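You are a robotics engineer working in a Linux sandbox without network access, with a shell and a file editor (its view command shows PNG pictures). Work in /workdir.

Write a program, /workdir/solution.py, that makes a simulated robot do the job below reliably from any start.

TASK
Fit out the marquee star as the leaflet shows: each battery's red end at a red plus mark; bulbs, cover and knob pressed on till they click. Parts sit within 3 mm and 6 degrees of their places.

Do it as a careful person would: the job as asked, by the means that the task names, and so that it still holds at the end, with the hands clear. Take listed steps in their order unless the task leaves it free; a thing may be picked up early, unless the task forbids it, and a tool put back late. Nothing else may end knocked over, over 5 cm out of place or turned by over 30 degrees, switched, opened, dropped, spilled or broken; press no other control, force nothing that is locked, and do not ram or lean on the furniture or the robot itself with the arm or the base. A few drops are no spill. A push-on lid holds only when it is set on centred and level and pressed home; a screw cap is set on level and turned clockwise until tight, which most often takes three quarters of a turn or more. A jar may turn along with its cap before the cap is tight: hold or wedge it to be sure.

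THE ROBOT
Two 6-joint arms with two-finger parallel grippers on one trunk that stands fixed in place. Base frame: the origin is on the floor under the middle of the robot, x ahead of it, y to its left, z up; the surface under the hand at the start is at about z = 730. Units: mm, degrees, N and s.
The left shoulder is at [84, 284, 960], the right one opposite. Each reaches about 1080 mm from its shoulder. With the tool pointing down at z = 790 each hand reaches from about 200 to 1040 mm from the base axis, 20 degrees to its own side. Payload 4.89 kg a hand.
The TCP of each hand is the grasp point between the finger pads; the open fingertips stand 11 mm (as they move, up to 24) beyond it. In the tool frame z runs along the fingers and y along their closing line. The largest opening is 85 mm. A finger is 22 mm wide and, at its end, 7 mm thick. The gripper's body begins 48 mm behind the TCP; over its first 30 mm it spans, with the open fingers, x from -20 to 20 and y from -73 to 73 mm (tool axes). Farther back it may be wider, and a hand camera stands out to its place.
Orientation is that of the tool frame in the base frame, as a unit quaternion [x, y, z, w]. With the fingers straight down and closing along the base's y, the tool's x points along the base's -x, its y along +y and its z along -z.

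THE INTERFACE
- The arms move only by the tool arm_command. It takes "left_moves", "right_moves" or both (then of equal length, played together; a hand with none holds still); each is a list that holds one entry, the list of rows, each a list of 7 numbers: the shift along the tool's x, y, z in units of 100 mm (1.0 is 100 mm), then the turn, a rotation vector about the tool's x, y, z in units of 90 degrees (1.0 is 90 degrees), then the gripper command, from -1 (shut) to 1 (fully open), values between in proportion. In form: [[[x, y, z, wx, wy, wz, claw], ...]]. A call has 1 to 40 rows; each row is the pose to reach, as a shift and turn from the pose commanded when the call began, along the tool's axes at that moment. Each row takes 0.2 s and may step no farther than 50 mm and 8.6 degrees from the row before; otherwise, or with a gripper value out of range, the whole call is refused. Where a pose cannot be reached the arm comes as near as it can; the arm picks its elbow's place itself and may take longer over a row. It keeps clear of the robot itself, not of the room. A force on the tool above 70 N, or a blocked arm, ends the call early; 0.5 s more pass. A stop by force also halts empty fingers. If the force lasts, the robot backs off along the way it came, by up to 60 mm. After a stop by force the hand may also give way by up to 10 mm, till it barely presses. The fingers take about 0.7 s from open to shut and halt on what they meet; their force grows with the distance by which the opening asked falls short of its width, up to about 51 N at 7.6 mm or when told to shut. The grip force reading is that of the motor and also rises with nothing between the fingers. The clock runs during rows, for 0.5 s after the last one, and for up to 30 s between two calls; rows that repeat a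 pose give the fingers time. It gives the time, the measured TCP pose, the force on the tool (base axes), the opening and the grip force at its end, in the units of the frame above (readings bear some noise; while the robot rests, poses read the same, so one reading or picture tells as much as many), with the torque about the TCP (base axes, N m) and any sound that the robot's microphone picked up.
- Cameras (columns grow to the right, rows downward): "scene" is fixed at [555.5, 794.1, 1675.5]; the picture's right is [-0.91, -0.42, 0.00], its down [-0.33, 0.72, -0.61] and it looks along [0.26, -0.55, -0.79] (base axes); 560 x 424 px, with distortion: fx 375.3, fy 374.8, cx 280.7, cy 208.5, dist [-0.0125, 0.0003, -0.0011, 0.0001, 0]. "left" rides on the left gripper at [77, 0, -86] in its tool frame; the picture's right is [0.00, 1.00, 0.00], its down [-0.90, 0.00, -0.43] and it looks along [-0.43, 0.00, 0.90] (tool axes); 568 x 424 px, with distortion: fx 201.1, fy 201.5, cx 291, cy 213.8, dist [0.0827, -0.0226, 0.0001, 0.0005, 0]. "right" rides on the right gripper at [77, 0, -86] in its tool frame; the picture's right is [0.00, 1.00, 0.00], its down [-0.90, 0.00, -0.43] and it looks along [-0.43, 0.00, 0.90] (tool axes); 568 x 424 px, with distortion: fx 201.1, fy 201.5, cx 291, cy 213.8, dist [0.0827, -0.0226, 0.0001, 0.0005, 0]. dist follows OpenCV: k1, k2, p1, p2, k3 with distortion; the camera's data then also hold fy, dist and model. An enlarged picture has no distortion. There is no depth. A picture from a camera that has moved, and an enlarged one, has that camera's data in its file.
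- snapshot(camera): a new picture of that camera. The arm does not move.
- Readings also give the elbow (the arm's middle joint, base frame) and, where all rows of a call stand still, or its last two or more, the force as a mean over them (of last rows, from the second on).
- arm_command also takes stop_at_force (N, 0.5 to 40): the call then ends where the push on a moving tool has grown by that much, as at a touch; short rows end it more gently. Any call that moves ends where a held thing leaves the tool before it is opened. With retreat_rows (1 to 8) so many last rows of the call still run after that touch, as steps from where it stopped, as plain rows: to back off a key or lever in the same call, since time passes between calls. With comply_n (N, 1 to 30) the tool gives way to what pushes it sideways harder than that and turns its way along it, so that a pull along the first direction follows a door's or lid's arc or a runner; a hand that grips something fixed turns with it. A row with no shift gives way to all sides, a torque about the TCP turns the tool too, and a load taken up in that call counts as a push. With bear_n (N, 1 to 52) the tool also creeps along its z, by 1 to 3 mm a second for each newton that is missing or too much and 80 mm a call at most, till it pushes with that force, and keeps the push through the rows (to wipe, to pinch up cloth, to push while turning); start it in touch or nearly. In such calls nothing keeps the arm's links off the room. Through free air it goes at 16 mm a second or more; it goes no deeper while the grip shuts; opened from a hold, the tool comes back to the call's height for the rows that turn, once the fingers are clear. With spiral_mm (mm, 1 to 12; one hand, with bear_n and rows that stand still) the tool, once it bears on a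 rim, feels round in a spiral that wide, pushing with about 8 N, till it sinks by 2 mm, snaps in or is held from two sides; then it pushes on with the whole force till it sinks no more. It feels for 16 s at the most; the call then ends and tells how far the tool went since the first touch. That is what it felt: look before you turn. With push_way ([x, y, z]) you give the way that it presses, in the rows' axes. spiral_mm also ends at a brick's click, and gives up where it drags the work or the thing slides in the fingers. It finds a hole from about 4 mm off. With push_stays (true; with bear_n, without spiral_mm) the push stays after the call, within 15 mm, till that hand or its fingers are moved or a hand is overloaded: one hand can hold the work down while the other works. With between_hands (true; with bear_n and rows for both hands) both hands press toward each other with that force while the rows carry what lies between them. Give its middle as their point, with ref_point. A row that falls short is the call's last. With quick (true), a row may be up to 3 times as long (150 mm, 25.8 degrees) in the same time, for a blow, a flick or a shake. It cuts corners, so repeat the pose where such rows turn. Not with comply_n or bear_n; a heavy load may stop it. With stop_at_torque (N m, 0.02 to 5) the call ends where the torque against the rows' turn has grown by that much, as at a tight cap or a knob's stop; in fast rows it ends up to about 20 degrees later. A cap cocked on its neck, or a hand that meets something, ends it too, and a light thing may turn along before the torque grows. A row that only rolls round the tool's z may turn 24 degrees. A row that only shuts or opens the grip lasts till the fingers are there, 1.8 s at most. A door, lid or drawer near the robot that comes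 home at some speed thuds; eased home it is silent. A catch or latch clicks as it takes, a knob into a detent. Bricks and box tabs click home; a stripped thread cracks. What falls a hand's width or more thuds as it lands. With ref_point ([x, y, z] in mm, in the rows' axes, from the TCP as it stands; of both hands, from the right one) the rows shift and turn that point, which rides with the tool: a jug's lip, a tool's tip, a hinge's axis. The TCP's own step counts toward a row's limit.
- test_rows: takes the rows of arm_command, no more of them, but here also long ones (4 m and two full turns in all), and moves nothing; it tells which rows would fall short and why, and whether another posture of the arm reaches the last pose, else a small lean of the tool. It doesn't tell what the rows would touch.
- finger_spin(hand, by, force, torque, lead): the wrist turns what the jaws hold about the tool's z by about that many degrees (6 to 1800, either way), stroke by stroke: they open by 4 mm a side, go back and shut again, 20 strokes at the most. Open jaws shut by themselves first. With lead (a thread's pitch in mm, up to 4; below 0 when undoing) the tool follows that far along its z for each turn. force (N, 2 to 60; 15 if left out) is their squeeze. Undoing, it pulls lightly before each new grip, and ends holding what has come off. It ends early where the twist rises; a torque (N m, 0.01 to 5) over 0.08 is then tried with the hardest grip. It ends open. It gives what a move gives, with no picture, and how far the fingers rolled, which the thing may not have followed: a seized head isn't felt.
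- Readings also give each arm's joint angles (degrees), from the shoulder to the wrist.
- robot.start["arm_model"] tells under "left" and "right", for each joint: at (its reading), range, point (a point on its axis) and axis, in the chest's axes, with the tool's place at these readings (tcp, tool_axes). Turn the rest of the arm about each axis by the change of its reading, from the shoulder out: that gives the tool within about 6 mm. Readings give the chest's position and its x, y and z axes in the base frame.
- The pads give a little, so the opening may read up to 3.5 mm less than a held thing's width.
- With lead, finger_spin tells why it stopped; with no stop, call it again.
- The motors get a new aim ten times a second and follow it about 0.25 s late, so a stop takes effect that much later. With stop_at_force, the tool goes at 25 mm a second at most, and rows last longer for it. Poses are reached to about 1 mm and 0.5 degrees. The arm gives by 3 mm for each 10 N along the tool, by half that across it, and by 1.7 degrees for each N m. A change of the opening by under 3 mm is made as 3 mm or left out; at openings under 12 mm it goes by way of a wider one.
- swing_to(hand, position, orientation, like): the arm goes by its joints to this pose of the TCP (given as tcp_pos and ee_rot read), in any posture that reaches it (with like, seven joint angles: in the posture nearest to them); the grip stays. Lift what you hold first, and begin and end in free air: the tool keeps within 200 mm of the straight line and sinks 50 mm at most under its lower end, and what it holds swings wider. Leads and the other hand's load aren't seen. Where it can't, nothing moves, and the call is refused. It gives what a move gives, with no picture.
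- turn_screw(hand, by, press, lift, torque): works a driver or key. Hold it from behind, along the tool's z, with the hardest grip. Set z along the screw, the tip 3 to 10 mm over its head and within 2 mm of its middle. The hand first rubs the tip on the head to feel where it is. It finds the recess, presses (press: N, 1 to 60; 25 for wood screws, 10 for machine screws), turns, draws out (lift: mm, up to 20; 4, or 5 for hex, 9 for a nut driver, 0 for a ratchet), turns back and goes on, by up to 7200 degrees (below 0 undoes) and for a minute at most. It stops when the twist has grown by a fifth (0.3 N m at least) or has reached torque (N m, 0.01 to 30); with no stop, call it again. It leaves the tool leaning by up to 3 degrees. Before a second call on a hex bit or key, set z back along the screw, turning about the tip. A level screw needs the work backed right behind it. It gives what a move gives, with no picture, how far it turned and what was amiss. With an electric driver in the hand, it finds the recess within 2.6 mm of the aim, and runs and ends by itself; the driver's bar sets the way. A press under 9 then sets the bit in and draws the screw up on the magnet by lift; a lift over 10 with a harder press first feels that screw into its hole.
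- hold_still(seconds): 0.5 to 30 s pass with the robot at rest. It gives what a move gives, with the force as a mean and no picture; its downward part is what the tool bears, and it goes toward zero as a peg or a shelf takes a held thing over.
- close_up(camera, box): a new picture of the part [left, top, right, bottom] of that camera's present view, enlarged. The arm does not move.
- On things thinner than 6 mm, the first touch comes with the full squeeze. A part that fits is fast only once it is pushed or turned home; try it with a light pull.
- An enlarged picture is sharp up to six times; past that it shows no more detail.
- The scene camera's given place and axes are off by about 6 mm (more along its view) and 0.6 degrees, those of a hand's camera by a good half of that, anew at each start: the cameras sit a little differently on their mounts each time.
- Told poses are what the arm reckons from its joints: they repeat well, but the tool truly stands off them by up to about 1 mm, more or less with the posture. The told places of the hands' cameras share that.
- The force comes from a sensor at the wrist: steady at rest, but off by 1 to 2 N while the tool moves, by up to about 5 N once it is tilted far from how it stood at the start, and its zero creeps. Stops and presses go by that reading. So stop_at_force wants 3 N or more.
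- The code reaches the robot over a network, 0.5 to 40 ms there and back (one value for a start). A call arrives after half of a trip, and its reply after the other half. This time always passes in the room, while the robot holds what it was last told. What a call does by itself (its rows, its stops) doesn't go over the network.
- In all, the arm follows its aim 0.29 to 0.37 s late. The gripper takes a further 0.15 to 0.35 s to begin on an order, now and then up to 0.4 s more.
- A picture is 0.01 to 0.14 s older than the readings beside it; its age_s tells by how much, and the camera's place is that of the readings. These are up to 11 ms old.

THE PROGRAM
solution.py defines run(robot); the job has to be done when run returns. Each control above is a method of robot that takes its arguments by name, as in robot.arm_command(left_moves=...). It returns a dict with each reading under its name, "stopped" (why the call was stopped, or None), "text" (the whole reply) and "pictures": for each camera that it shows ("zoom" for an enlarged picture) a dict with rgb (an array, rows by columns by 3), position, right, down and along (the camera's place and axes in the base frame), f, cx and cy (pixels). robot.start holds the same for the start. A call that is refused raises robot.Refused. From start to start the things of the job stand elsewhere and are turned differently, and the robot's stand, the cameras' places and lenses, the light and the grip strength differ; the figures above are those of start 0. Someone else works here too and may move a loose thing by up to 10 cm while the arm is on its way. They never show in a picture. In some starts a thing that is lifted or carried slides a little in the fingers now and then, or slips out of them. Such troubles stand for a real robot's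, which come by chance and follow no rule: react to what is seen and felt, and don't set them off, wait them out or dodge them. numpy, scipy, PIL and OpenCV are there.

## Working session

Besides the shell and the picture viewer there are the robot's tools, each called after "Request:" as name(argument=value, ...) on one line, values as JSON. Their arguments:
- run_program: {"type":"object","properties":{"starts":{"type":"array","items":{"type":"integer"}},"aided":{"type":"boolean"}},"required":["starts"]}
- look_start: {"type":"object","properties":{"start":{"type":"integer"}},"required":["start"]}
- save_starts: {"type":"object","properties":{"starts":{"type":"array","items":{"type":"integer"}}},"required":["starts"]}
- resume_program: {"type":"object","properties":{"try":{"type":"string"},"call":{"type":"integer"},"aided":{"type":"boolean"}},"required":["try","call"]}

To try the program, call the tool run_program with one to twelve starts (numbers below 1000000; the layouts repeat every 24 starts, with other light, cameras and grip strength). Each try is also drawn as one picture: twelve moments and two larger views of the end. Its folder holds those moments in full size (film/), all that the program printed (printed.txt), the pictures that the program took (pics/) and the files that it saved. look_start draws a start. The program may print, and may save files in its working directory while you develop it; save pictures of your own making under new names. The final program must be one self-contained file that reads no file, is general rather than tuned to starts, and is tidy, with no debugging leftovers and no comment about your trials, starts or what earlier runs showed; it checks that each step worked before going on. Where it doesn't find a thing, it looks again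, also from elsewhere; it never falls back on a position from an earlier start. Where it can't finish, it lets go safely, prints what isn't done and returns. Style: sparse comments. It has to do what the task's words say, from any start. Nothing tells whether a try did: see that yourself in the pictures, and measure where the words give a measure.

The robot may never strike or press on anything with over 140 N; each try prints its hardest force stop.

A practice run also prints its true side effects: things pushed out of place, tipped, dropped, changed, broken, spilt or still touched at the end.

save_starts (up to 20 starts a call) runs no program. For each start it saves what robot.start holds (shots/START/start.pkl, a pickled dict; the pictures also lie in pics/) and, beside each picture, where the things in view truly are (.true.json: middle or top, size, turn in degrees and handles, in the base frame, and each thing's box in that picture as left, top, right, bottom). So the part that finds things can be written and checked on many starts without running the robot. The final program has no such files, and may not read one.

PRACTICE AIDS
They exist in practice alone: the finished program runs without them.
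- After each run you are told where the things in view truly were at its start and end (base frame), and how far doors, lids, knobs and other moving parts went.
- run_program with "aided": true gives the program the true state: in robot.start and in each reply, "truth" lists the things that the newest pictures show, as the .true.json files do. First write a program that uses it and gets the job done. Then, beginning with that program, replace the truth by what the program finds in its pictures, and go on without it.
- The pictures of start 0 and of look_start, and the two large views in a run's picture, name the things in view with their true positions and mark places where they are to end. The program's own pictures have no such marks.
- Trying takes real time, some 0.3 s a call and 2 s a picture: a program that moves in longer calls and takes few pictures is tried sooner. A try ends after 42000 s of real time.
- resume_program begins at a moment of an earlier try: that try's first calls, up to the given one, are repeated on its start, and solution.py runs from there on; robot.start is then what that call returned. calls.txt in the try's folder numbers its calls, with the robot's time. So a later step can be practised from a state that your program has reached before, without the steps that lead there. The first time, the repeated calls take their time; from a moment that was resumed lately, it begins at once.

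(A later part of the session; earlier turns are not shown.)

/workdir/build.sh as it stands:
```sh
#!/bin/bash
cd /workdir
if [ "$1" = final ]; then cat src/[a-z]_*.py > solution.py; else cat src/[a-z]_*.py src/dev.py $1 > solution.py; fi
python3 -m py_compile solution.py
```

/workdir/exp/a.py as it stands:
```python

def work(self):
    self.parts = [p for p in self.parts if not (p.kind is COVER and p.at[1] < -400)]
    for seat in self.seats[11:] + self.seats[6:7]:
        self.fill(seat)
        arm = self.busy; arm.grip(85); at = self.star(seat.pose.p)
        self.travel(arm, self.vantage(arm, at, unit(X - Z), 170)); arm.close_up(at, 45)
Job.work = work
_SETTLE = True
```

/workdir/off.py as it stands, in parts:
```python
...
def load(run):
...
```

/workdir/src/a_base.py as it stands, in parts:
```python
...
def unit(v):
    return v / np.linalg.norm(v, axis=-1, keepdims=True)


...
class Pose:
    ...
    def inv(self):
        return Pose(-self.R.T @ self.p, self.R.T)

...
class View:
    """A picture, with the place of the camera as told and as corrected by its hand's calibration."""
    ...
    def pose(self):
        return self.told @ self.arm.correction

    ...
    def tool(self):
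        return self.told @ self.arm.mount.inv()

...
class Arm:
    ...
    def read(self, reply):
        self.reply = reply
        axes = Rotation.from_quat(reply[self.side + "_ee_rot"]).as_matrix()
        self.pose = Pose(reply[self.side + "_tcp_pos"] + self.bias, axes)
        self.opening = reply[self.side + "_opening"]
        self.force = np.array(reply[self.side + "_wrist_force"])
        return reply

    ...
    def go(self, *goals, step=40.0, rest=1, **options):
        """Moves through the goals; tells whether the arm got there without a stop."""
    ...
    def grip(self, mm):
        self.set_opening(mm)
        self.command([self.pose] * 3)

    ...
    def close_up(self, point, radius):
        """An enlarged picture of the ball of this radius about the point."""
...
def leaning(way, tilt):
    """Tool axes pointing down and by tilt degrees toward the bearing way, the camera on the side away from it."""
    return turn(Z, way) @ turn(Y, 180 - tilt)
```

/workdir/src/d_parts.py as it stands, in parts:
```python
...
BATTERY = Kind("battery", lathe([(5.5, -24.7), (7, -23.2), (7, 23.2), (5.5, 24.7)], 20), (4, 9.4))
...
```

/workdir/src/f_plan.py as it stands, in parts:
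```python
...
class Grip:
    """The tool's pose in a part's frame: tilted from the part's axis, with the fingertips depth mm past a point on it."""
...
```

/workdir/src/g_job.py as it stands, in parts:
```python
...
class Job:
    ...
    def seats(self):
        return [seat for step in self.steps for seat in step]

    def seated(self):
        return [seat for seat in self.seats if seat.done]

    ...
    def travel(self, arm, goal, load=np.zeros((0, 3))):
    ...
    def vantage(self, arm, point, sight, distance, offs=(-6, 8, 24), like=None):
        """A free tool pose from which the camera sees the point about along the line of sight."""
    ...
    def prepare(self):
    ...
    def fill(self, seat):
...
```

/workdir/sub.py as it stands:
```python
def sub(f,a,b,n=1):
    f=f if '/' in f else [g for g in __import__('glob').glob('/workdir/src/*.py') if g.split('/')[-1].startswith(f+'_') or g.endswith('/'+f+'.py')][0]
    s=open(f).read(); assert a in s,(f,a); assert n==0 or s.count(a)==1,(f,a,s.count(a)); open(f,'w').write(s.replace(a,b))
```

Request:
resume_program(try="runs/010_start0", call=38, aided=true)

```text
start 0: the program ran to its end; ended at 71 s after 2 calls; force stops 0; side effects: none; picture: runs/013_start0/film.png
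truly, at the start (base frame, mm): marquee star middle [799.0, 100.0, 747.0], turned -90.0 degrees; star battery middle [699.0, -145.0, 750.0], turned -90.0 degrees; star battery middle [699.0, -250.0, 750.0], turned -90.0 degrees; marquee bulb middle [861.0, -367.0, 744.0], turned -36.0 degrees; marquee bulb middle [831.0, 485.0, 753.0], turned -111.0 degrees; marquee bulb middle [785.0, -135.0, 758.0], turned -90.0 degrees; marquee bulb middle [906.0, 545.0, 753.0], turned -37.0 degrees; marquee bulb middle [865.0, -135.0, 758.0], turned -90.0 degrees; marquee bulb middle [740.0, 413.0, 753.0], turned -111.0 degrees; marquee bulb middle [784.0, -265.0, 753.0], turned 46.0 degrees; marquee bulb middle [741.0, 622.0, 744.0], turned 125.0 degrees; marquee bulb middle [979.0, -325.0, 744.0], turned -6.0 degrees; marquee bulb middle [740.0, 367.0, 753.0], turned 149.0 degrees; marquee bulb middle [884.0, 221.0, 744.0], turned 60.0 degrees; battery cover middle [665.0, 344.0, 748.0], turned 25.0 degrees; dimmer knob middle [627.0, 267.0, 741.0], turned 125.0 degrees
truly, at the end (base frame, mm): marquee star middle [799.0, 100.0, 747.0], turned -90.0 degrees; star battery middle [699.0, -145.0, 750.0], turned -90.0 degrees; star battery middle [699.0, -250.0, 750.0], turned -90.0 degrees; marquee bulb middle [861.0, -367.0, 744.0], turned -36.0 degrees; marquee bulb middle [831.0, 485.0, 753.0], turned -111.0 degrees; marquee bulb middle [785.0, -135.0, 758.0], turned -90.0 degrees; marquee bulb middle [906.0, 545.0, 753.0], turned -37.0 degrees; marquee bulb middle [865.0, -135.0, 758.0], turned -90.0 degrees; marquee bulb middle [740.0, 413.0, 753.0], turned -111.0 degrees; marquee bulb middle [784.0, -265.0, 753.0], turned 46.0 degrees; marquee bulb middle [741.0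, 622.0, 744.0], turned 125.0 degrees; marquee bulb middle [979.0, -325.0, 744.0], turned -6.0 degrees; marquee bulb middle [740.0, 367.0, 753.0], turned 149.0 degrees; marquee bulb middle [884.0, 221.0, 744.0], turned 60.0 degrees; battery cover middle [665.0, 344.0, 748.0], turned 25.0 degrees; dimmer knob middle [627.0, 267.0, 741.0], turned 125.0 degrees
== far battery [call 38, view 0]
self.inspect(part) else self.fetchable(seat)
                                                    ~~~~~~~~~~~~~~^^^^^^
  File "solution.py", line 1241, in fetchable
    if self.inspect(part):
       ~~~~~~~~~~~~^^^^^^
  File "solution.py", line 1189, in inspect
    views = [arm.close_up(part.at, radius)]
             ~~~~~~~~~~~~^^^^^^^^^^^^^^^^^
  File "solution.py", line 1491, in f
    p0 = self.pose; v = old(self, *a, **k); j = _JOB[0]
                        ~~~^^^^^^^^^^^^^^^
  File "solution.py", line 229, in close_up
    return View(self.read(self.robot.close_up(camera=self.side, box=box))["pictures"]["zoom"], self)
                ~~~~~~~~~^^^^^^^^^^^^^^^^^^^^^^^^^^^^^^^^^^^^^^^^^^^^^^^^
  File "solution.py", line 147, in read
    axes = Rotation.from_quat(reply[self.side + "_ee_rot"]).as_matrix()
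                              ~~~~~^^^^^^^^^^^^^^^^^^^^^^^
KeyError: 'right_ee_rot'

real 3 cpu 1 views 0 calls 40 sim None
```

```bash
cd /workdir && ./py - <<'E'
from sub import sub
sub('a','''        return View(self.read(self.robot.snapshot(camera=self.side))["pictures"][self.side], self)
''','''        return self.viewed(self.robot.snapshot(camera=self.side)["pictures"][self.side])
''')
sub('a','''        return View(self.read(self.robot.close_up(camera=self.side, box=box))["pictures"]["zoom"], self)
''','''        return self.viewed(self.robot.close_up(camera=self.side, box=box)["pictures"]["zoom"])
''')
sub('a','''    def snapshot(self):
''','''    def viewed(self, picture):
        view = View(picture, self)
        self.pose = view.tool
        return view

    def snapshot(self):
''')
sub('dev',"self.pose.p - p0.p, v.tool.p - self.pose.p)","self.pose.p - p0.p, Rotation.from_matrix(p0.R.T @ self.pose.R).as_rotvec(degrees=True))")
E
./build.sh exp/a.py; echo "010_start0 38" > resume.txt
```

```text
(no output)
```

Request:
resume_program(try="runs/010_start0", call=38)

```text
start 0: the program ran to its end; ended at 116 s after 31 calls; force stops 0; side effects: none; picture: runs/014_start0/film.png
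truly, at the start (base frame, mm): marquee star middle [799.0, 100.0, 747.0], turned -90.0 degrees; star battery middle [699.0, -145.0, 750.0], turned -90.0 degrees; star battery middle [699.0, -250.0, 750.0], turned -90.0 degrees; marquee bulb middle [861.0, -367.0, 744.0], turned -36.0 degrees; marquee bulb middle [831.0, 485.0, 753.0], turned -111.0 degrees; marquee bulb middle [785.0, -135.0, 758.0], turned -90.0 degrees; marquee bulb middle [906.0, 545.0, 753.0], turned -37.0 degrees; marquee bulb middle [865.0, -135.0, 758.0], turned -90.0 degrees; marquee bulb middle [740.0, 413.0, 753.0], turned -111.0 degrees; marquee bulb middle [784.0, -265.0, 753.0], turned 46.0 degrees; marquee bulb middle [741.0, 622.0, 744.0], turned 125.0 degrees; marquee bulb middle [979.0, -325.0, 744.0], turned -6.0 degrees; marquee bulb middle [740.0, 367.0, 753.0], turned 149.0 degrees; marquee bulb middle [884.0, 221.0, 744.0], turned 60.0 degrees; battery cover middle [665.0, 344.0, 748.0], turned 25.0 degrees; dimmer knob middle [627.0, 267.0, 741.0], turned 125.0 degrees
truly, at the end (base frame, mm): marquee star middle [800.0, 100.0, 747.0], turned -90.0 degrees; star battery middle [683.0, 135.0, 759.0], turned -90.0 degrees; star battery middle [699.0, -250.0, 750.0], turned -90.0 degrees; marquee bulb middle [861.0, -367.0, 744.0], turned -36.0 degrees; marquee bulb middle [831.0, 485.0, 753.0], turned -111.0 degrees; marquee bulb middle [785.0, -135.0, 758.0], turned -90.0 degrees; marquee bulb middle [906.0, 545.0, 753.0], turned -37.0 degrees; marquee bulb middle [865.0, -135.0, 758.0], turned -90.0 degrees; marquee bulb middle [740.0, 413.0, 753.0], turned -111.0 degrees; marquee bulb middle [784.0, -265.0, 753.0], turned 46.0 degrees; marquee bulb middle [741.0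, 622.0, 744.0], turned 125.0 degrees; marquee bulb middle [979.0, -325.0, 744.0], turned -6.0 degrees; marquee bulb middle [740.0, 367.0, 753.0], turned 149.0 degrees; marquee bulb middle [884.0, 221.0, 744.0], turned 60.0 degrees; battery cover middle [665.0, 344.0, 748.0], turned 25.0 degrees; dimmer knob middle [627.0, 267.0, 741.0], turned 125.0 degrees
== far battery [call 38, view 0]
      settle [0.16 0.32 0.18] [-0.08  0.11  0.05]
      settle [ 0.43  0.55 -0.19] [-0.01 -0.02 -0.02]
  pick right True [ 700. -145.  750.] [ 0.01 -1.   -0.01] [-0.    0.01 -1.  ]
      settle [ 0.34  1.36 -0.27] [-0.1   0.07 -0.01]
      settle [ 0.51  1.15 -0.26] [-0.09  0.05 -0.06]
   hold [ 0.7  0.6  0.3 -0.  -0.2  0.1] 1.0 13.7
      settle [ 0.01 -0.1   0.  ] [0. 0. 0.]
    [54] t=92 set_in ['stopped in row 7 (right hand): touch']
   set (0, 0) [-0.4  0.6  4.1] [ 0.4 -0.2  0.3]
    [60] t=100 press ['stopped in row 7 (right hand): touch']
   touch [-0.3 -0.2  0.3] [-0.2  0.2  0.9] 0.0
   press 8 [ 0.4 -0.1  0.5] [-0.7 -0.1  7.3]
   off [-0.  -0.4 20.4] [0.1 0.3 0. ]
      settle [-0.09  0.36 -0.1 ] [-0.08  0.03 -0.09]
== near battery [call 65, view 6]
      settle [0.31 0.63 0.27] [-0.02  0.05  0.04]
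      settle [ 0.32  0.68 -0.05] [0.07 0.09 0.02]
Traceback (most recent call last):
  File "solution.py", line 1537, in run
    job.work()
    ~~~~~~~~^^
  File "solution.py", line 1547, in work
    self.fill(seat)
    ~~~~~~~~~^^^^^^
  File "solution.py", line 1525, in _jf
    checkpoint(self, seat.name); return _fill(self, seat)
                                        ~~~~~^^^^^^^^^^^^
  File "solution.py", line 1448, in fill
    arm, grip, tool, direct = self.choose_pick(part, seat)
                              ~~~~~~~~~~~~~~~~^^^^^^^^^^^^
  File "solution.py", line 1269, in choose_pick
    options = [(cost, arm, grip, True) for cost, arm, grip in self.useful_grips(seat, relief)]
                                                              ~~~~~~~~~~~~~~~~~^^^^^^^^^^^^^^
  File "solution.py", line 1262, in useful_grips
    raise Trouble("its place is out of reach")
<run_path>.Trouble: its place is out of reach

real 44 cpu 2 views 8 calls 69 sim None
```

```bash
cd /workdir && cat > exp/b.py <<'E'

def work(self):
    arm = self.busy
    for p, way in (((700, -145, 800), 90), ((700, -145, 830), 90), ((680, 135, 830), 90), ((680, 135, 830), -90), ((800, 0, 850), 0), ((800, 0, 820), 0)):
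        goal = Pose(p, leaning(way, 0))
        arm.go(goal, rest=0); out = [arm.pose.p - goal.p]
        for k in range(3):
            arm.read(self.robot.hold_still(seconds=0.5)); out.append(arm.pose.p - goal.p)
        p0 = arm.pose; arm.close_up(goal.p - 50 * Z, 30); out.append(arm.pose.p - goal.p)
        print(*out, (arm.pose.p - p0.p) @ p0.R)
    print(arm.mount.p, arm.mount.R)
Job.work = work
E
./build.sh exp/b.py; cat runs/000*/../../start0/pics/000_right.json | head -30; python3 -c "
import pickle;s=pickle.load(open('/workdir/shots/0/start.pkl','rb'));print(s['right_tcp_pos'],s['right_ee_rot'],{k:v for k,v in s['pictures']['right'].items() if k!='rgb'})"
```

```text
[621.3, -225.0, 1079.0] [0.0, 1.0, -0.001, 0.0] {'position': array([ 543.9, -224. , 1164.4]), 'right': array([-9.0e-04,  1.0e+00, -3.6e-03]), 'down': array([0.9026, 0.0024, 0.4305]), 'along': array([ 0.4305, -0.0028, -0.9026]), 'f': 201.1, 'cx': 291.0, 'cy': 213.8, 'fy': 201.5, 'dist': array([ 0.0827, -0.0226,  0.0001,  0.0005,  0.    ]), 'model': 'radial', 'age_s': 0.067}cat: 'runs/000*/../../start0/pics/000_right.json': No such file or directory
```

Request:
resume_program(try="runs/010_start0", call=38)

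```text
start 0: the program ran to its end; ended at 103 s after 31 calls; force stops 0; side effects: none; picture: runs/015_start0/film.png
truly, at the start (base frame, mm): marquee star middle [799.0, 100.0, 747.0], turned -90.0 degrees; star battery middle [699.0, -145.0, 750.0], turned -90.0 degrees; star battery middle [699.0, -250.0, 750.0], turned -90.0 degrees; marquee bulb middle [861.0, -367.0, 744.0], turned -36.0 degrees; marquee bulb middle [831.0, 485.0, 753.0], turned -111.0 degrees; marquee bulb middle [785.0, -135.0, 758.0], turned -90.0 degrees; marquee bulb middle [906.0, 545.0, 753.0], turned -37.0 degrees; marquee bulb middle [865.0, -135.0, 758.0], turned -90.0 degrees; marquee bulb middle [740.0, 413.0, 753.0], turned -111.0 degrees; marquee bulb middle [784.0, -265.0, 753.0], turned 46.0 degrees; marquee bulb middle [741.0, 622.0, 744.0], turned 125.0 degrees; marquee bulb middle [979.0, -325.0, 744.0], turned -6.0 degrees; marquee bulb middle [740.0, 367.0, 753.0], turned 149.0 degrees; marquee bulb middle [884.0, 221.0, 744.0], turned 60.0 degrees; battery cover middle [665.0, 344.0, 748.0], turned 25.0 degrees; dimmer knob middle [627.0, 267.0, 741.0], turned 125.0 degrees
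truly, at the end (base frame, mm): marquee star middle [799.0, 100.0, 747.0], turned -90.0 degrees; star battery middle [699.0, -145.0, 750.0], turned -90.0 degrees; star battery middle [699.0, -250.0, 750.0], turned -90.0 degrees; marquee bulb middle [831.0, 485.0, 753.0], turned -111.0 degrees; marquee bulb middle [785.0, -135.0, 758.0], turned -90.0 degrees; marquee bulb middle [906.0, 545.0, 753.0], turned -37.0 degrees; marquee bulb middle [865.0, -135.0, 758.0], turned -90.0 degrees; marquee bulb middle [740.0, 413.0, 753.0], turned -111.0 degrees; marquee bulb middle [784.0, -265.0, 753.0], turned 46.0 degrees; marquee bulb middle [741.0, 622.0, 744.0], turned 125.0 degrees; marquee bulb middle [979.0, -325.0, 744.0], turned -6.0 degrees; marquee bulb middle [740.0, 367.0, 753.0], turned 149.0 degrees; marquee bulb middle [884.0, 221.0, 744.0], turned 60.0 degrees; battery cover middle [665.0, 344.0, 748.0], turned 25.0 degrees; dimmer knob middle [627.0, 267.0, 741.0], turned 125.0 degrees; right bulb board middle [780.0, -210.0, 739.0], turned -90.0 degrees
[ 0.09 -0.72 -1.02] [ 0.09 -0.72 -1.02] [ 0.09 -0.72 -1.02] [ 0.09 -0.72 -1.02] [ 0.33  0.7  -1.05] [-1.43 -0.25  0.02]
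[-0.91 -1.12 -0.12] [-0.71 -1.02  0.58] [-0.71 -1.02  0.58] [-0.71 -1.02  0.58] [-0.51  0.17  0.45] [-1.19 -0.2   0.14]
[-0.11 -1.42 -0.52] [-0.01 -1.92 -0.22] [-0.01 -1.92 -0.32] [-0.01 -1.92 -0.32] [ 0.35 -0.41 -0.48] [-1.51 -0.36  0.16]
[ 0.09  0.48 -0.12] [0.09 0.48 0.28] [0.09 0.48 0.18] [0.09 0.48 0.18] [-0.87  0.36  0.18] [-0.12 -0.96  0.01]
[ 1.19 -0.12 -1.32] [ 1.19 -0.02 -1.32] [ 1.19 -0.02 -1.32] [ 1.19 -0.02 -1.32] [ 1.02 -0.01 -1.16] [ 0.17  0.01 -0.16]
[-0.01 -0.22  0.18] [ 0.09 -0.42  0.38] [ 0.09 -0.42  0.38] [ 0.09 -0.42  0.38] [ 0.31 -0.52  0.47] [-0.23 -0.09 -0.09]
[ 77.4    0.83 -85.4 ] [[ 0.   -0.9  -0.43]
 [ 1.    0.   -0.  ]
 [ 0.   -0.43  0.9 ]]
real 23 cpu 0 views 6 calls 69 sim None
```

```bash
cd /workdir && cat > /tmp/v.py <<'E'
from off import *
M=[]
for k in range(24):
    s=pickle.load(open(f'shots/{k}/start.pkl','rb')); row=[]
    for side in ('left','right'):
        p=Pose(s[side+'_tcp_pos'],Rotation.from_quat(s[side+'_ee_rot']).as_matrix()); c=s['pictures'][side]
        m=p.inv()(c['position']); row+=[*m,*(c['along']@p.R*100), *p.inv()(np.array(s['arm_model'][side]['tcp'])+s['chest position'])]
    M.append(row)
M=np.array(M); print(M[:8]); print(M.mean(0),M.std(0))
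E
./py /tmp/v.py
```

```text
[[ 76.     0.35 -85.8  -43.07  -0.06  90.25   0.1    0.3    0.    77.4    0.83 -85.4  -43.05  -0.1   90.26   0.1    0.3    0.2 ]
 [ 77.4   -0.1  -86.   -42.94   0.03  90.31  -0.3    0.2    0.    76.7   -0.9  -85.6  -43.05   0.17  90.26  -0.2    0.1    0.1 ]
 [ 75.7    0.2  -85.9  -43.     0.15  90.28   0.     0.1    0.    77.     1.   -85.5  -43.09   0.23  90.24   0.1   -0.2    0.1 ]
 [ 77.3   -0.5  -85.7  -43.06   0.08  90.25   0.1   -0.     0.    76.17  -0.8  -85.65 -43.15   0.09  90.21  -0.2   -0.3   -0.1 ]
 [ 77.7   -0.1  -85.8  -43.    -0.13  90.29  -0.1   -0.2    0.1   76.83  -0.83 -85.46 -42.93  -0.23  90.33   0.2   -0.1    0.1 ]
 [ 76.4    0.8  -85.7  -43.01  -0.04  90.27   0.1   -0.1    0.    77.9    0.1  -85.5  -42.94  -0.09  90.32   0.2   -0.1    0.  ]
 [ 76.8    0.6  -85.8  -43.02   0.17  90.27  -0.1   -0.2    0.    77.4   -0.2  -85.8  -43.     0.25  90.29  -0.2   -0.1    0.  ]
 [ 76.5    0.7  -85.8  -43.07  -0.11  90.25   0.1   -0.2    0.1   79.3    0.2  -84.5  -43.    -0.1   90.29   0.2   -0.3    0.3 ]]
[ 76.76   0.14 -85.77 -43.04  -0.01  90.26  -0.     0.02   0.03  77.    -0.01 -85.33 -43.04   0.01  90.27   0.03  -0.03   0.07] [0.68 0.56 0.13 0.07 0.09 0.03 0.14 0.14 0.14 0.75 0.66 0.66 0.08 0.13 0.04 0.15 0.16 0.14]
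```

```bash
cd /workdir && ./py - <<'E'
from sub import sub
sub('a','''        self.claw, self.holding = 1.0, None
        start = self.read(robot.start)
        self.lens = View(start["pictures"][side], self)
        self.mount = self.pose.inv() @ self.lens.told
''','''        self.skew, self.claw, self.holding = np.zeros(3), 1.0, None
        start = self.read(robot.start)
        self.lens = View(start["pictures"][side], self)
        self.mount = Pose(CAMERA_AT, self.pose.R.T @ self.lens.told.R)
''')
sub('a','reply[self.side + "_tcp_pos"] + self.bias, axes)','reply[self.side + "_tcp_pos"] + self.bias + self.skew, axes)')
sub('a','''        view = View(picture, self)
        self.pose = view.tool
        return view
''','''        """Takes in a picture, and brings the readings of the tool in line with the camera's place."""
        view = View(picture, self)
        self.skew = self.skew + view.tool.p - self.pose.p
        self.read(self.reply)
        return view
''')
sub('a','TABLE = 730.0\n','TABLE = 730.0\nCAMERA_AT = (77.0, 0.0, -85.7)\n')
sub('g','for seat in self.seated()]\n        for part in self.parts + self.decoys','for seat in self.seated() if seat.kind is not BATTERY]\n        for part in self.parts + self.decoys')
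sub('f','Grip(14, 0, tilt, 3 - abs','Grip(14, 0, tilt, 2.6 - abs')
sub('f','BATTERY: 3.2','BATTERY: 3.4')
E
cat > exp/a.py <<'E'

def work(self):
    self.prepare()
    for seat in self.seats[11:] + self.seats[6:7]:
        if seat.done: continue
        self.fill(seat)
        arm = self.busy; arm.grip(85); at = self.star(seat.pose.p)
        self.travel(arm, self.vantage(arm, at, unit(X - Z), 170)); arm.close_up(at, 45)
Job.work = work
E
./build.sh exp/a.py
```

```text
(no output)
```

Request:
run_program(starts=[0,3])

```text
start 0: the program ran to its end; ended at 177 s after 102 calls; force stops 0; side effects: none; picture: runs/016_start0/film.png
truly, at the start (base frame, mm): marquee star middle [799.0, 100.0, 747.0], turned -90.0 degrees; star battery middle [699.0, -145.0, 750.0], turned -90.0 degrees; star battery middle [699.0, -250.0, 750.0], turned -90.0 degrees; marquee bulb middle [861.0, -367.0, 744.0], turned -36.0 degrees; marquee bulb middle [831.0, 485.0, 753.0], turned -111.0 degrees; marquee bulb middle [785.0, -135.0, 758.0], turned -90.0 degrees; marquee bulb middle [906.0, 545.0, 753.0], turned -37.0 degrees; marquee bulb middle [865.0, -135.0, 758.0], turned -90.0 degrees; marquee bulb middle [740.0, 413.0, 753.0], turned -111.0 degrees; marquee bulb middle [784.0, -265.0, 753.0], turned 46.0 degrees; marquee bulb middle [741.0, 622.0, 744.0], turned 125.0 degrees; marquee bulb middle [979.0, -325.0, 744.0], turned -6.0 degrees; marquee bulb middle [740.0, 367.0, 753.0], turned 149.0 degrees; marquee bulb middle [884.0, 221.0, 744.0], turned 60.0 degrees; battery cover middle [665.0, 344.0, 748.0], turned 25.0 degrees; dimmer knob middle [627.0, 267.0, 741.0], turned 125.0 degrees
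truly, at the end (base frame, mm): marquee star middle [800.0, 100.0, 747.0], turned -90.0 degrees; star battery middle [684.0, 135.0, 759.0], turned -90.0 degrees; star battery middle [660.0, 136.0, 759.0], turned 90.0 degrees; marquee bulb middle [861.0, -367.0, 744.0], turned -36.0 degrees; marquee bulb middle [831.0, 485.0, 753.0], turned -111.0 degrees; marquee bulb middle [785.0, -135.0, 758.0], turned -90.0 degrees; marquee bulb middle [906.0, 545.0, 753.0], turned -37.0 degrees; marquee bulb middle [865.0, -135.0, 758.0], turned -90.0 degrees; marquee bulb middle [740.0, 413.0, 753.0], turned -111.0 degrees; marquee bulb middle [784.0, -265.0, 753.0], turned 46.0 degrees; marquee bulb middle [741.0, 622.0, 744.0], turned 125.0 degrees; marquee bulb middle [979.0, -325.0, 744.0], turned -6.0 degrees; marquee bulb middle [740.0, 367.0, 753.0], turned 149.0 degrees; marquee bulb middle [884.0, 221.0, 744.0], turned 60.0 degrees; battery cover middle [665.0, 344.0, 748.0], turned 25.0 degrees; dimmer knob middle [634.0, 240.0, 741.0], turned -53.0 degrees
== far battery [call 38, view 17]
  pick right True [ 700. -145.  750.] [ 0. -1. -0.] [-0.  0. -1.]
   hold [-0.1  0.1 -0.2  0.   0.2  0. ] 1.0 13.7
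   set (0, 0) [ 0.4 -0.   3.4] [0.  0.4 0.1]
    [60] t=103 press ['stopped in row 8 (right hand): touch']
   touch [-0.2  0.2  0.2] [0.2 0.2 1.3] 0.0
   press 8 [ 0.1  0.2 -0. ] [-0.5 -0.8  7.8]
   off [-0.1  0.3 20.7] [ 0.3  0.1 -0.2]
== near battery [call 65, view 23]
  pick right True [ 699. -249.  750.] [ 0. -1. -0.] [-0.  0. -1.]
   hold [ 0.1  0.1 -0.1 -0.  -0.6  0. ] 1.0 13.7
   set (0, 0) [-0.2  0.8  3.6] [-0.3  0.3  2. ]
    [88] t=151 press ['stopped in row 8 (right hand): touch']
   touch [ 0.2 -0.2  0. ] [0.2 0.5 1.3] 0.0
   press 8 [ 0.1 -0.  -0.2] [ 0.  -1.3  8.1]
   off [ 0.  -0.  20.8] [ 0.   0.6 -0.7]
== knob [call 93, view 29]
  pick left False [628. 267. 741.] [-0.82 -0.58 -0.01] [ 0.01  0.01 -1.  ]
Traceback (most recent call last):
  File "solution.py", line 1541, in run
    else: _run(r)
          ~~~~^^^
  File "solution.py", line 1469, in run
    Job(robot).work()
    ~~~~~~~~~~~~~~~^^
  File "solution.py", line 1551, in work
    self.fill(seat)
    ~~~~~~~~~^^^^^^
  File "solution.py", line 1528, in _jf
    checkpoint(self, seat.name); return _fill(self, seat)
                                        ~~~~~^^^^^^^^^^^^
  File "solution.py", line 1453, in fill
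    held = self.pick(arm, part, grip, tool)
  File "solution.py", line 1294, in pick
    raise Trouble("it is not where it was")
<run_path>.Trouble: it is not where it was

real 143 cpu 10 views 33 calls 102 sim None

start 3: the program ran to its end; ended at 266 s after 161 calls; force stops 0; side effects: star bulb6 is still touched; picture: runs/016_start3/film.png
truly, at the start (base frame, mm): marquee star middle [799.0, 50.0, 747.0], turned -90.0 degrees; star battery middle [693.0, -197.0, 750.0], turned -94.0 degrees; star battery middle [686.0, -302.0, 750.0], turned -94.0 degrees; marquee bulb middle [849.0, -438.0, 744.0], turned -86.0 degrees; marquee bulb middle [749.0, 420.0, 753.0], turned -44.0 degrees; marquee bulb middle [816.0, -207.0, 753.0], turned 167.0 degrees; marquee bulb middle [613.0, 356.0, 744.0], turned -179.0 degrees; marquee bulb middle [948.0, -133.0, 744.0], turned -1.0 degrees; marquee bulb middle [736.0, 336.0, 753.0], turned -72.0 degrees; marquee bulb middle [809.0, -262.0, 753.0], turned 179.0 degrees; marquee bulb middle [839.0, 526.0, 745.0], turned -175.0 degrees; marquee bulb middle [1017.0, -360.0, 744.0], turned -46.0 degrees; marquee bulb middle [784.0, 338.0, 753.0], turned -92.0 degrees; marquee bulb middle [882.0, 228.0, 753.0], turned -144.0 degrees; battery cover middle [642.0, 276.0, 745.0], turned -105.0 degrees; dimmer knob middle [822.0, 254.0, 748.0], turned 18.0 degrees
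truly, at the end (base frame, mm): marquee star middle [800.0, 50.0, 747.0], turned -90.0 degrees; marquee bulb middle [749.0, 420.0, 753.0], turned -44.0 degrees; marquee bulb middle [816.0, -207.0, 753.0], turned 167.0 degrees; marquee bulb middle [613.0, 356.0, 744.0], turned -179.0 degrees; marquee bulb middle [948.0, -133.0, 744.0], turned -1.0 degrees; marquee bulb middle [736.0, 336.0, 753.0], turned -72.0 degrees; marquee bulb middle [808.0, -261.0, 778.0], turned 179.0 degrees; marquee bulb middle [839.0, 526.0, 745.0], turned -175.0 degrees; marquee bulb middle [1017.0, -360.0, 744.0], turned -46.0 degrees; marquee bulb middle [784.0, 338.0, 753.0], turned -92.0 degrees; marquee bulb middle [882.0, 228.0, 753.0], turned -144.0 degrees; battery cover middle [672.0, 85.0, 762.0], turned -90.0 degrees; dimmer knob middle [672.0, -5.0, 761.0], turned -26.0 degrees; right bulb board middle [770.0, -267.0, 739.0], turned -94.0 degrees; link plug middle [1068.0, -164.0, 738.0], turned 166.0 degrees; link lead middle [1090.0, -297.0, 733.0]
 0.01 -1.  ]
   hold [ 0.5  0.2  0.3 -0.  -0.3  0. ] 1.0 13.5
   set (0, 0) [0.  0.3 3. ] [0.3 0.6 0. ]
    [60] t=99 press ['stopped in row 8 (right hand): touch']
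   touch [ 0.7  0.2 -0.7] [0.2 0.4 0.5] 0.0
   press 8 [ 1.2  0.2 -0.9] [ 0.1 -0.7  8. ]
   off [-1.3 -0.6 19.9] [0.3 0.4 0. ]
== near battery [call 65, view 23]
  pick right True [ 685. -301.  750.] [-0.07 -1.   -0.  ] [ 0.  0. -1.]
   hold [-0.2  0.2 -0.2 -0.  -0.4  0. ] 1.0 13.5
   set (0, 0) [-0.1  0.3  3.3] [ 0.1 -0.1 -0.4]
    [88] t=143 press ['stopped in row 8 (right hand): touch']
   touch [ 0.1  0.5 -0.8] [-0.3  0.2  0.8] 0.0
   press 8 [ 0.5  0.5 -1. ] [-0.7 -0.9  7.8]
   off [-0.4 -0.5 20.5] [ 0.   0.  -0.4]
== knob [call 93, view 29]
  pick left True [821. 254. 748.] [ 0.01 -0.01  1.  ] [ 0.21 -0.36 -0.91]
   hold [-0.1  0.1 -0.2 -0.  -0.3  0. ] 1.0 21.4
   set [0 0] [-0.5 -0.2  4.1] [ 1.7  1.2 -1.5]
    [116] t=192 press ['stopped in row 7 (left hand): touch']
   touch [ 0.1 -0.7  1.3] [0.2 0.6 0.4] 0.0
   press 12 [ 0.6 -0.7  1. ] [ 0.1  0.4 11.9]
    [118] t=195 press ['heard: snap']
   press 20 [ 0.2 -0.9 -0.2] [-2.2  1.5 20.2]
   off [ 0.   0.8 15.5] [ 0.3  0.  -1.2]
== cover [call 122, view 35]
  pick left True [641. 276. 745.] [-0.18  0.01  0.98] [ 0.18 -0.01 -0.98]
   hold [ 0.7  0.1  3.9 -0.  -0.2 -0. ] 0.91 50.8
   set [0. 0.] [-0.3 -0.   3.1] [1.  0.4 0. ]
    [144] t=234 press ['stopped in row 7 (left hand): touch']
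   touch [0.4 0.1 0.8] [0.5 0.4 0.5] 0.0
   press 12 [0.6 0.2 0.5] [ 0.5  1.2 12.3]
    [146] t=237 press ['heard: snap']
   press 20 [ 0.5  0.4 -0.4] [-3.1  3.8 19.9]
   off [-0.3 -0.  15.8] [ 0.5  0.5 -0.8]
== outer red bulb [call 150, view 41]
  pick right False [ 809. -257.  753.] [0.02 1.   0.01] [ 0.    0.01 -1.  ]
Traceback (most recent call last):
  File "solution.py", line 1541, in run
    else: _run(r)
          ~~~~^^^
  File "solution.py", line 1469, in run
    Job(robot).work()
    ~~~~~~~~~~~~~~~^^
  File "solution.py", line 1551, in work
    self.fill(seat)
    ~~~~~~~~~^^^^^^
  File "solution.py", line 1528, in _jf
    checkpoint(self, seat.name); return _fill(self, seat)
                                        ~~~~~^^^^^^^^^^^^
  File "solution.py", line 1459, in fill
    self.lay_down(arm, part, held, seat)
    ~~~~~~~~~~~~~^^^^^^^^^^^^^^^^^^^^^^^
  File "solution.py", line 1380, in lay_down
    raise Trouble("there is no spot to lay it down")
<run_path>.Trouble: there is no spot to lay it down

real 319 cpu 13 views 44 calls 161 sim 265.9
```

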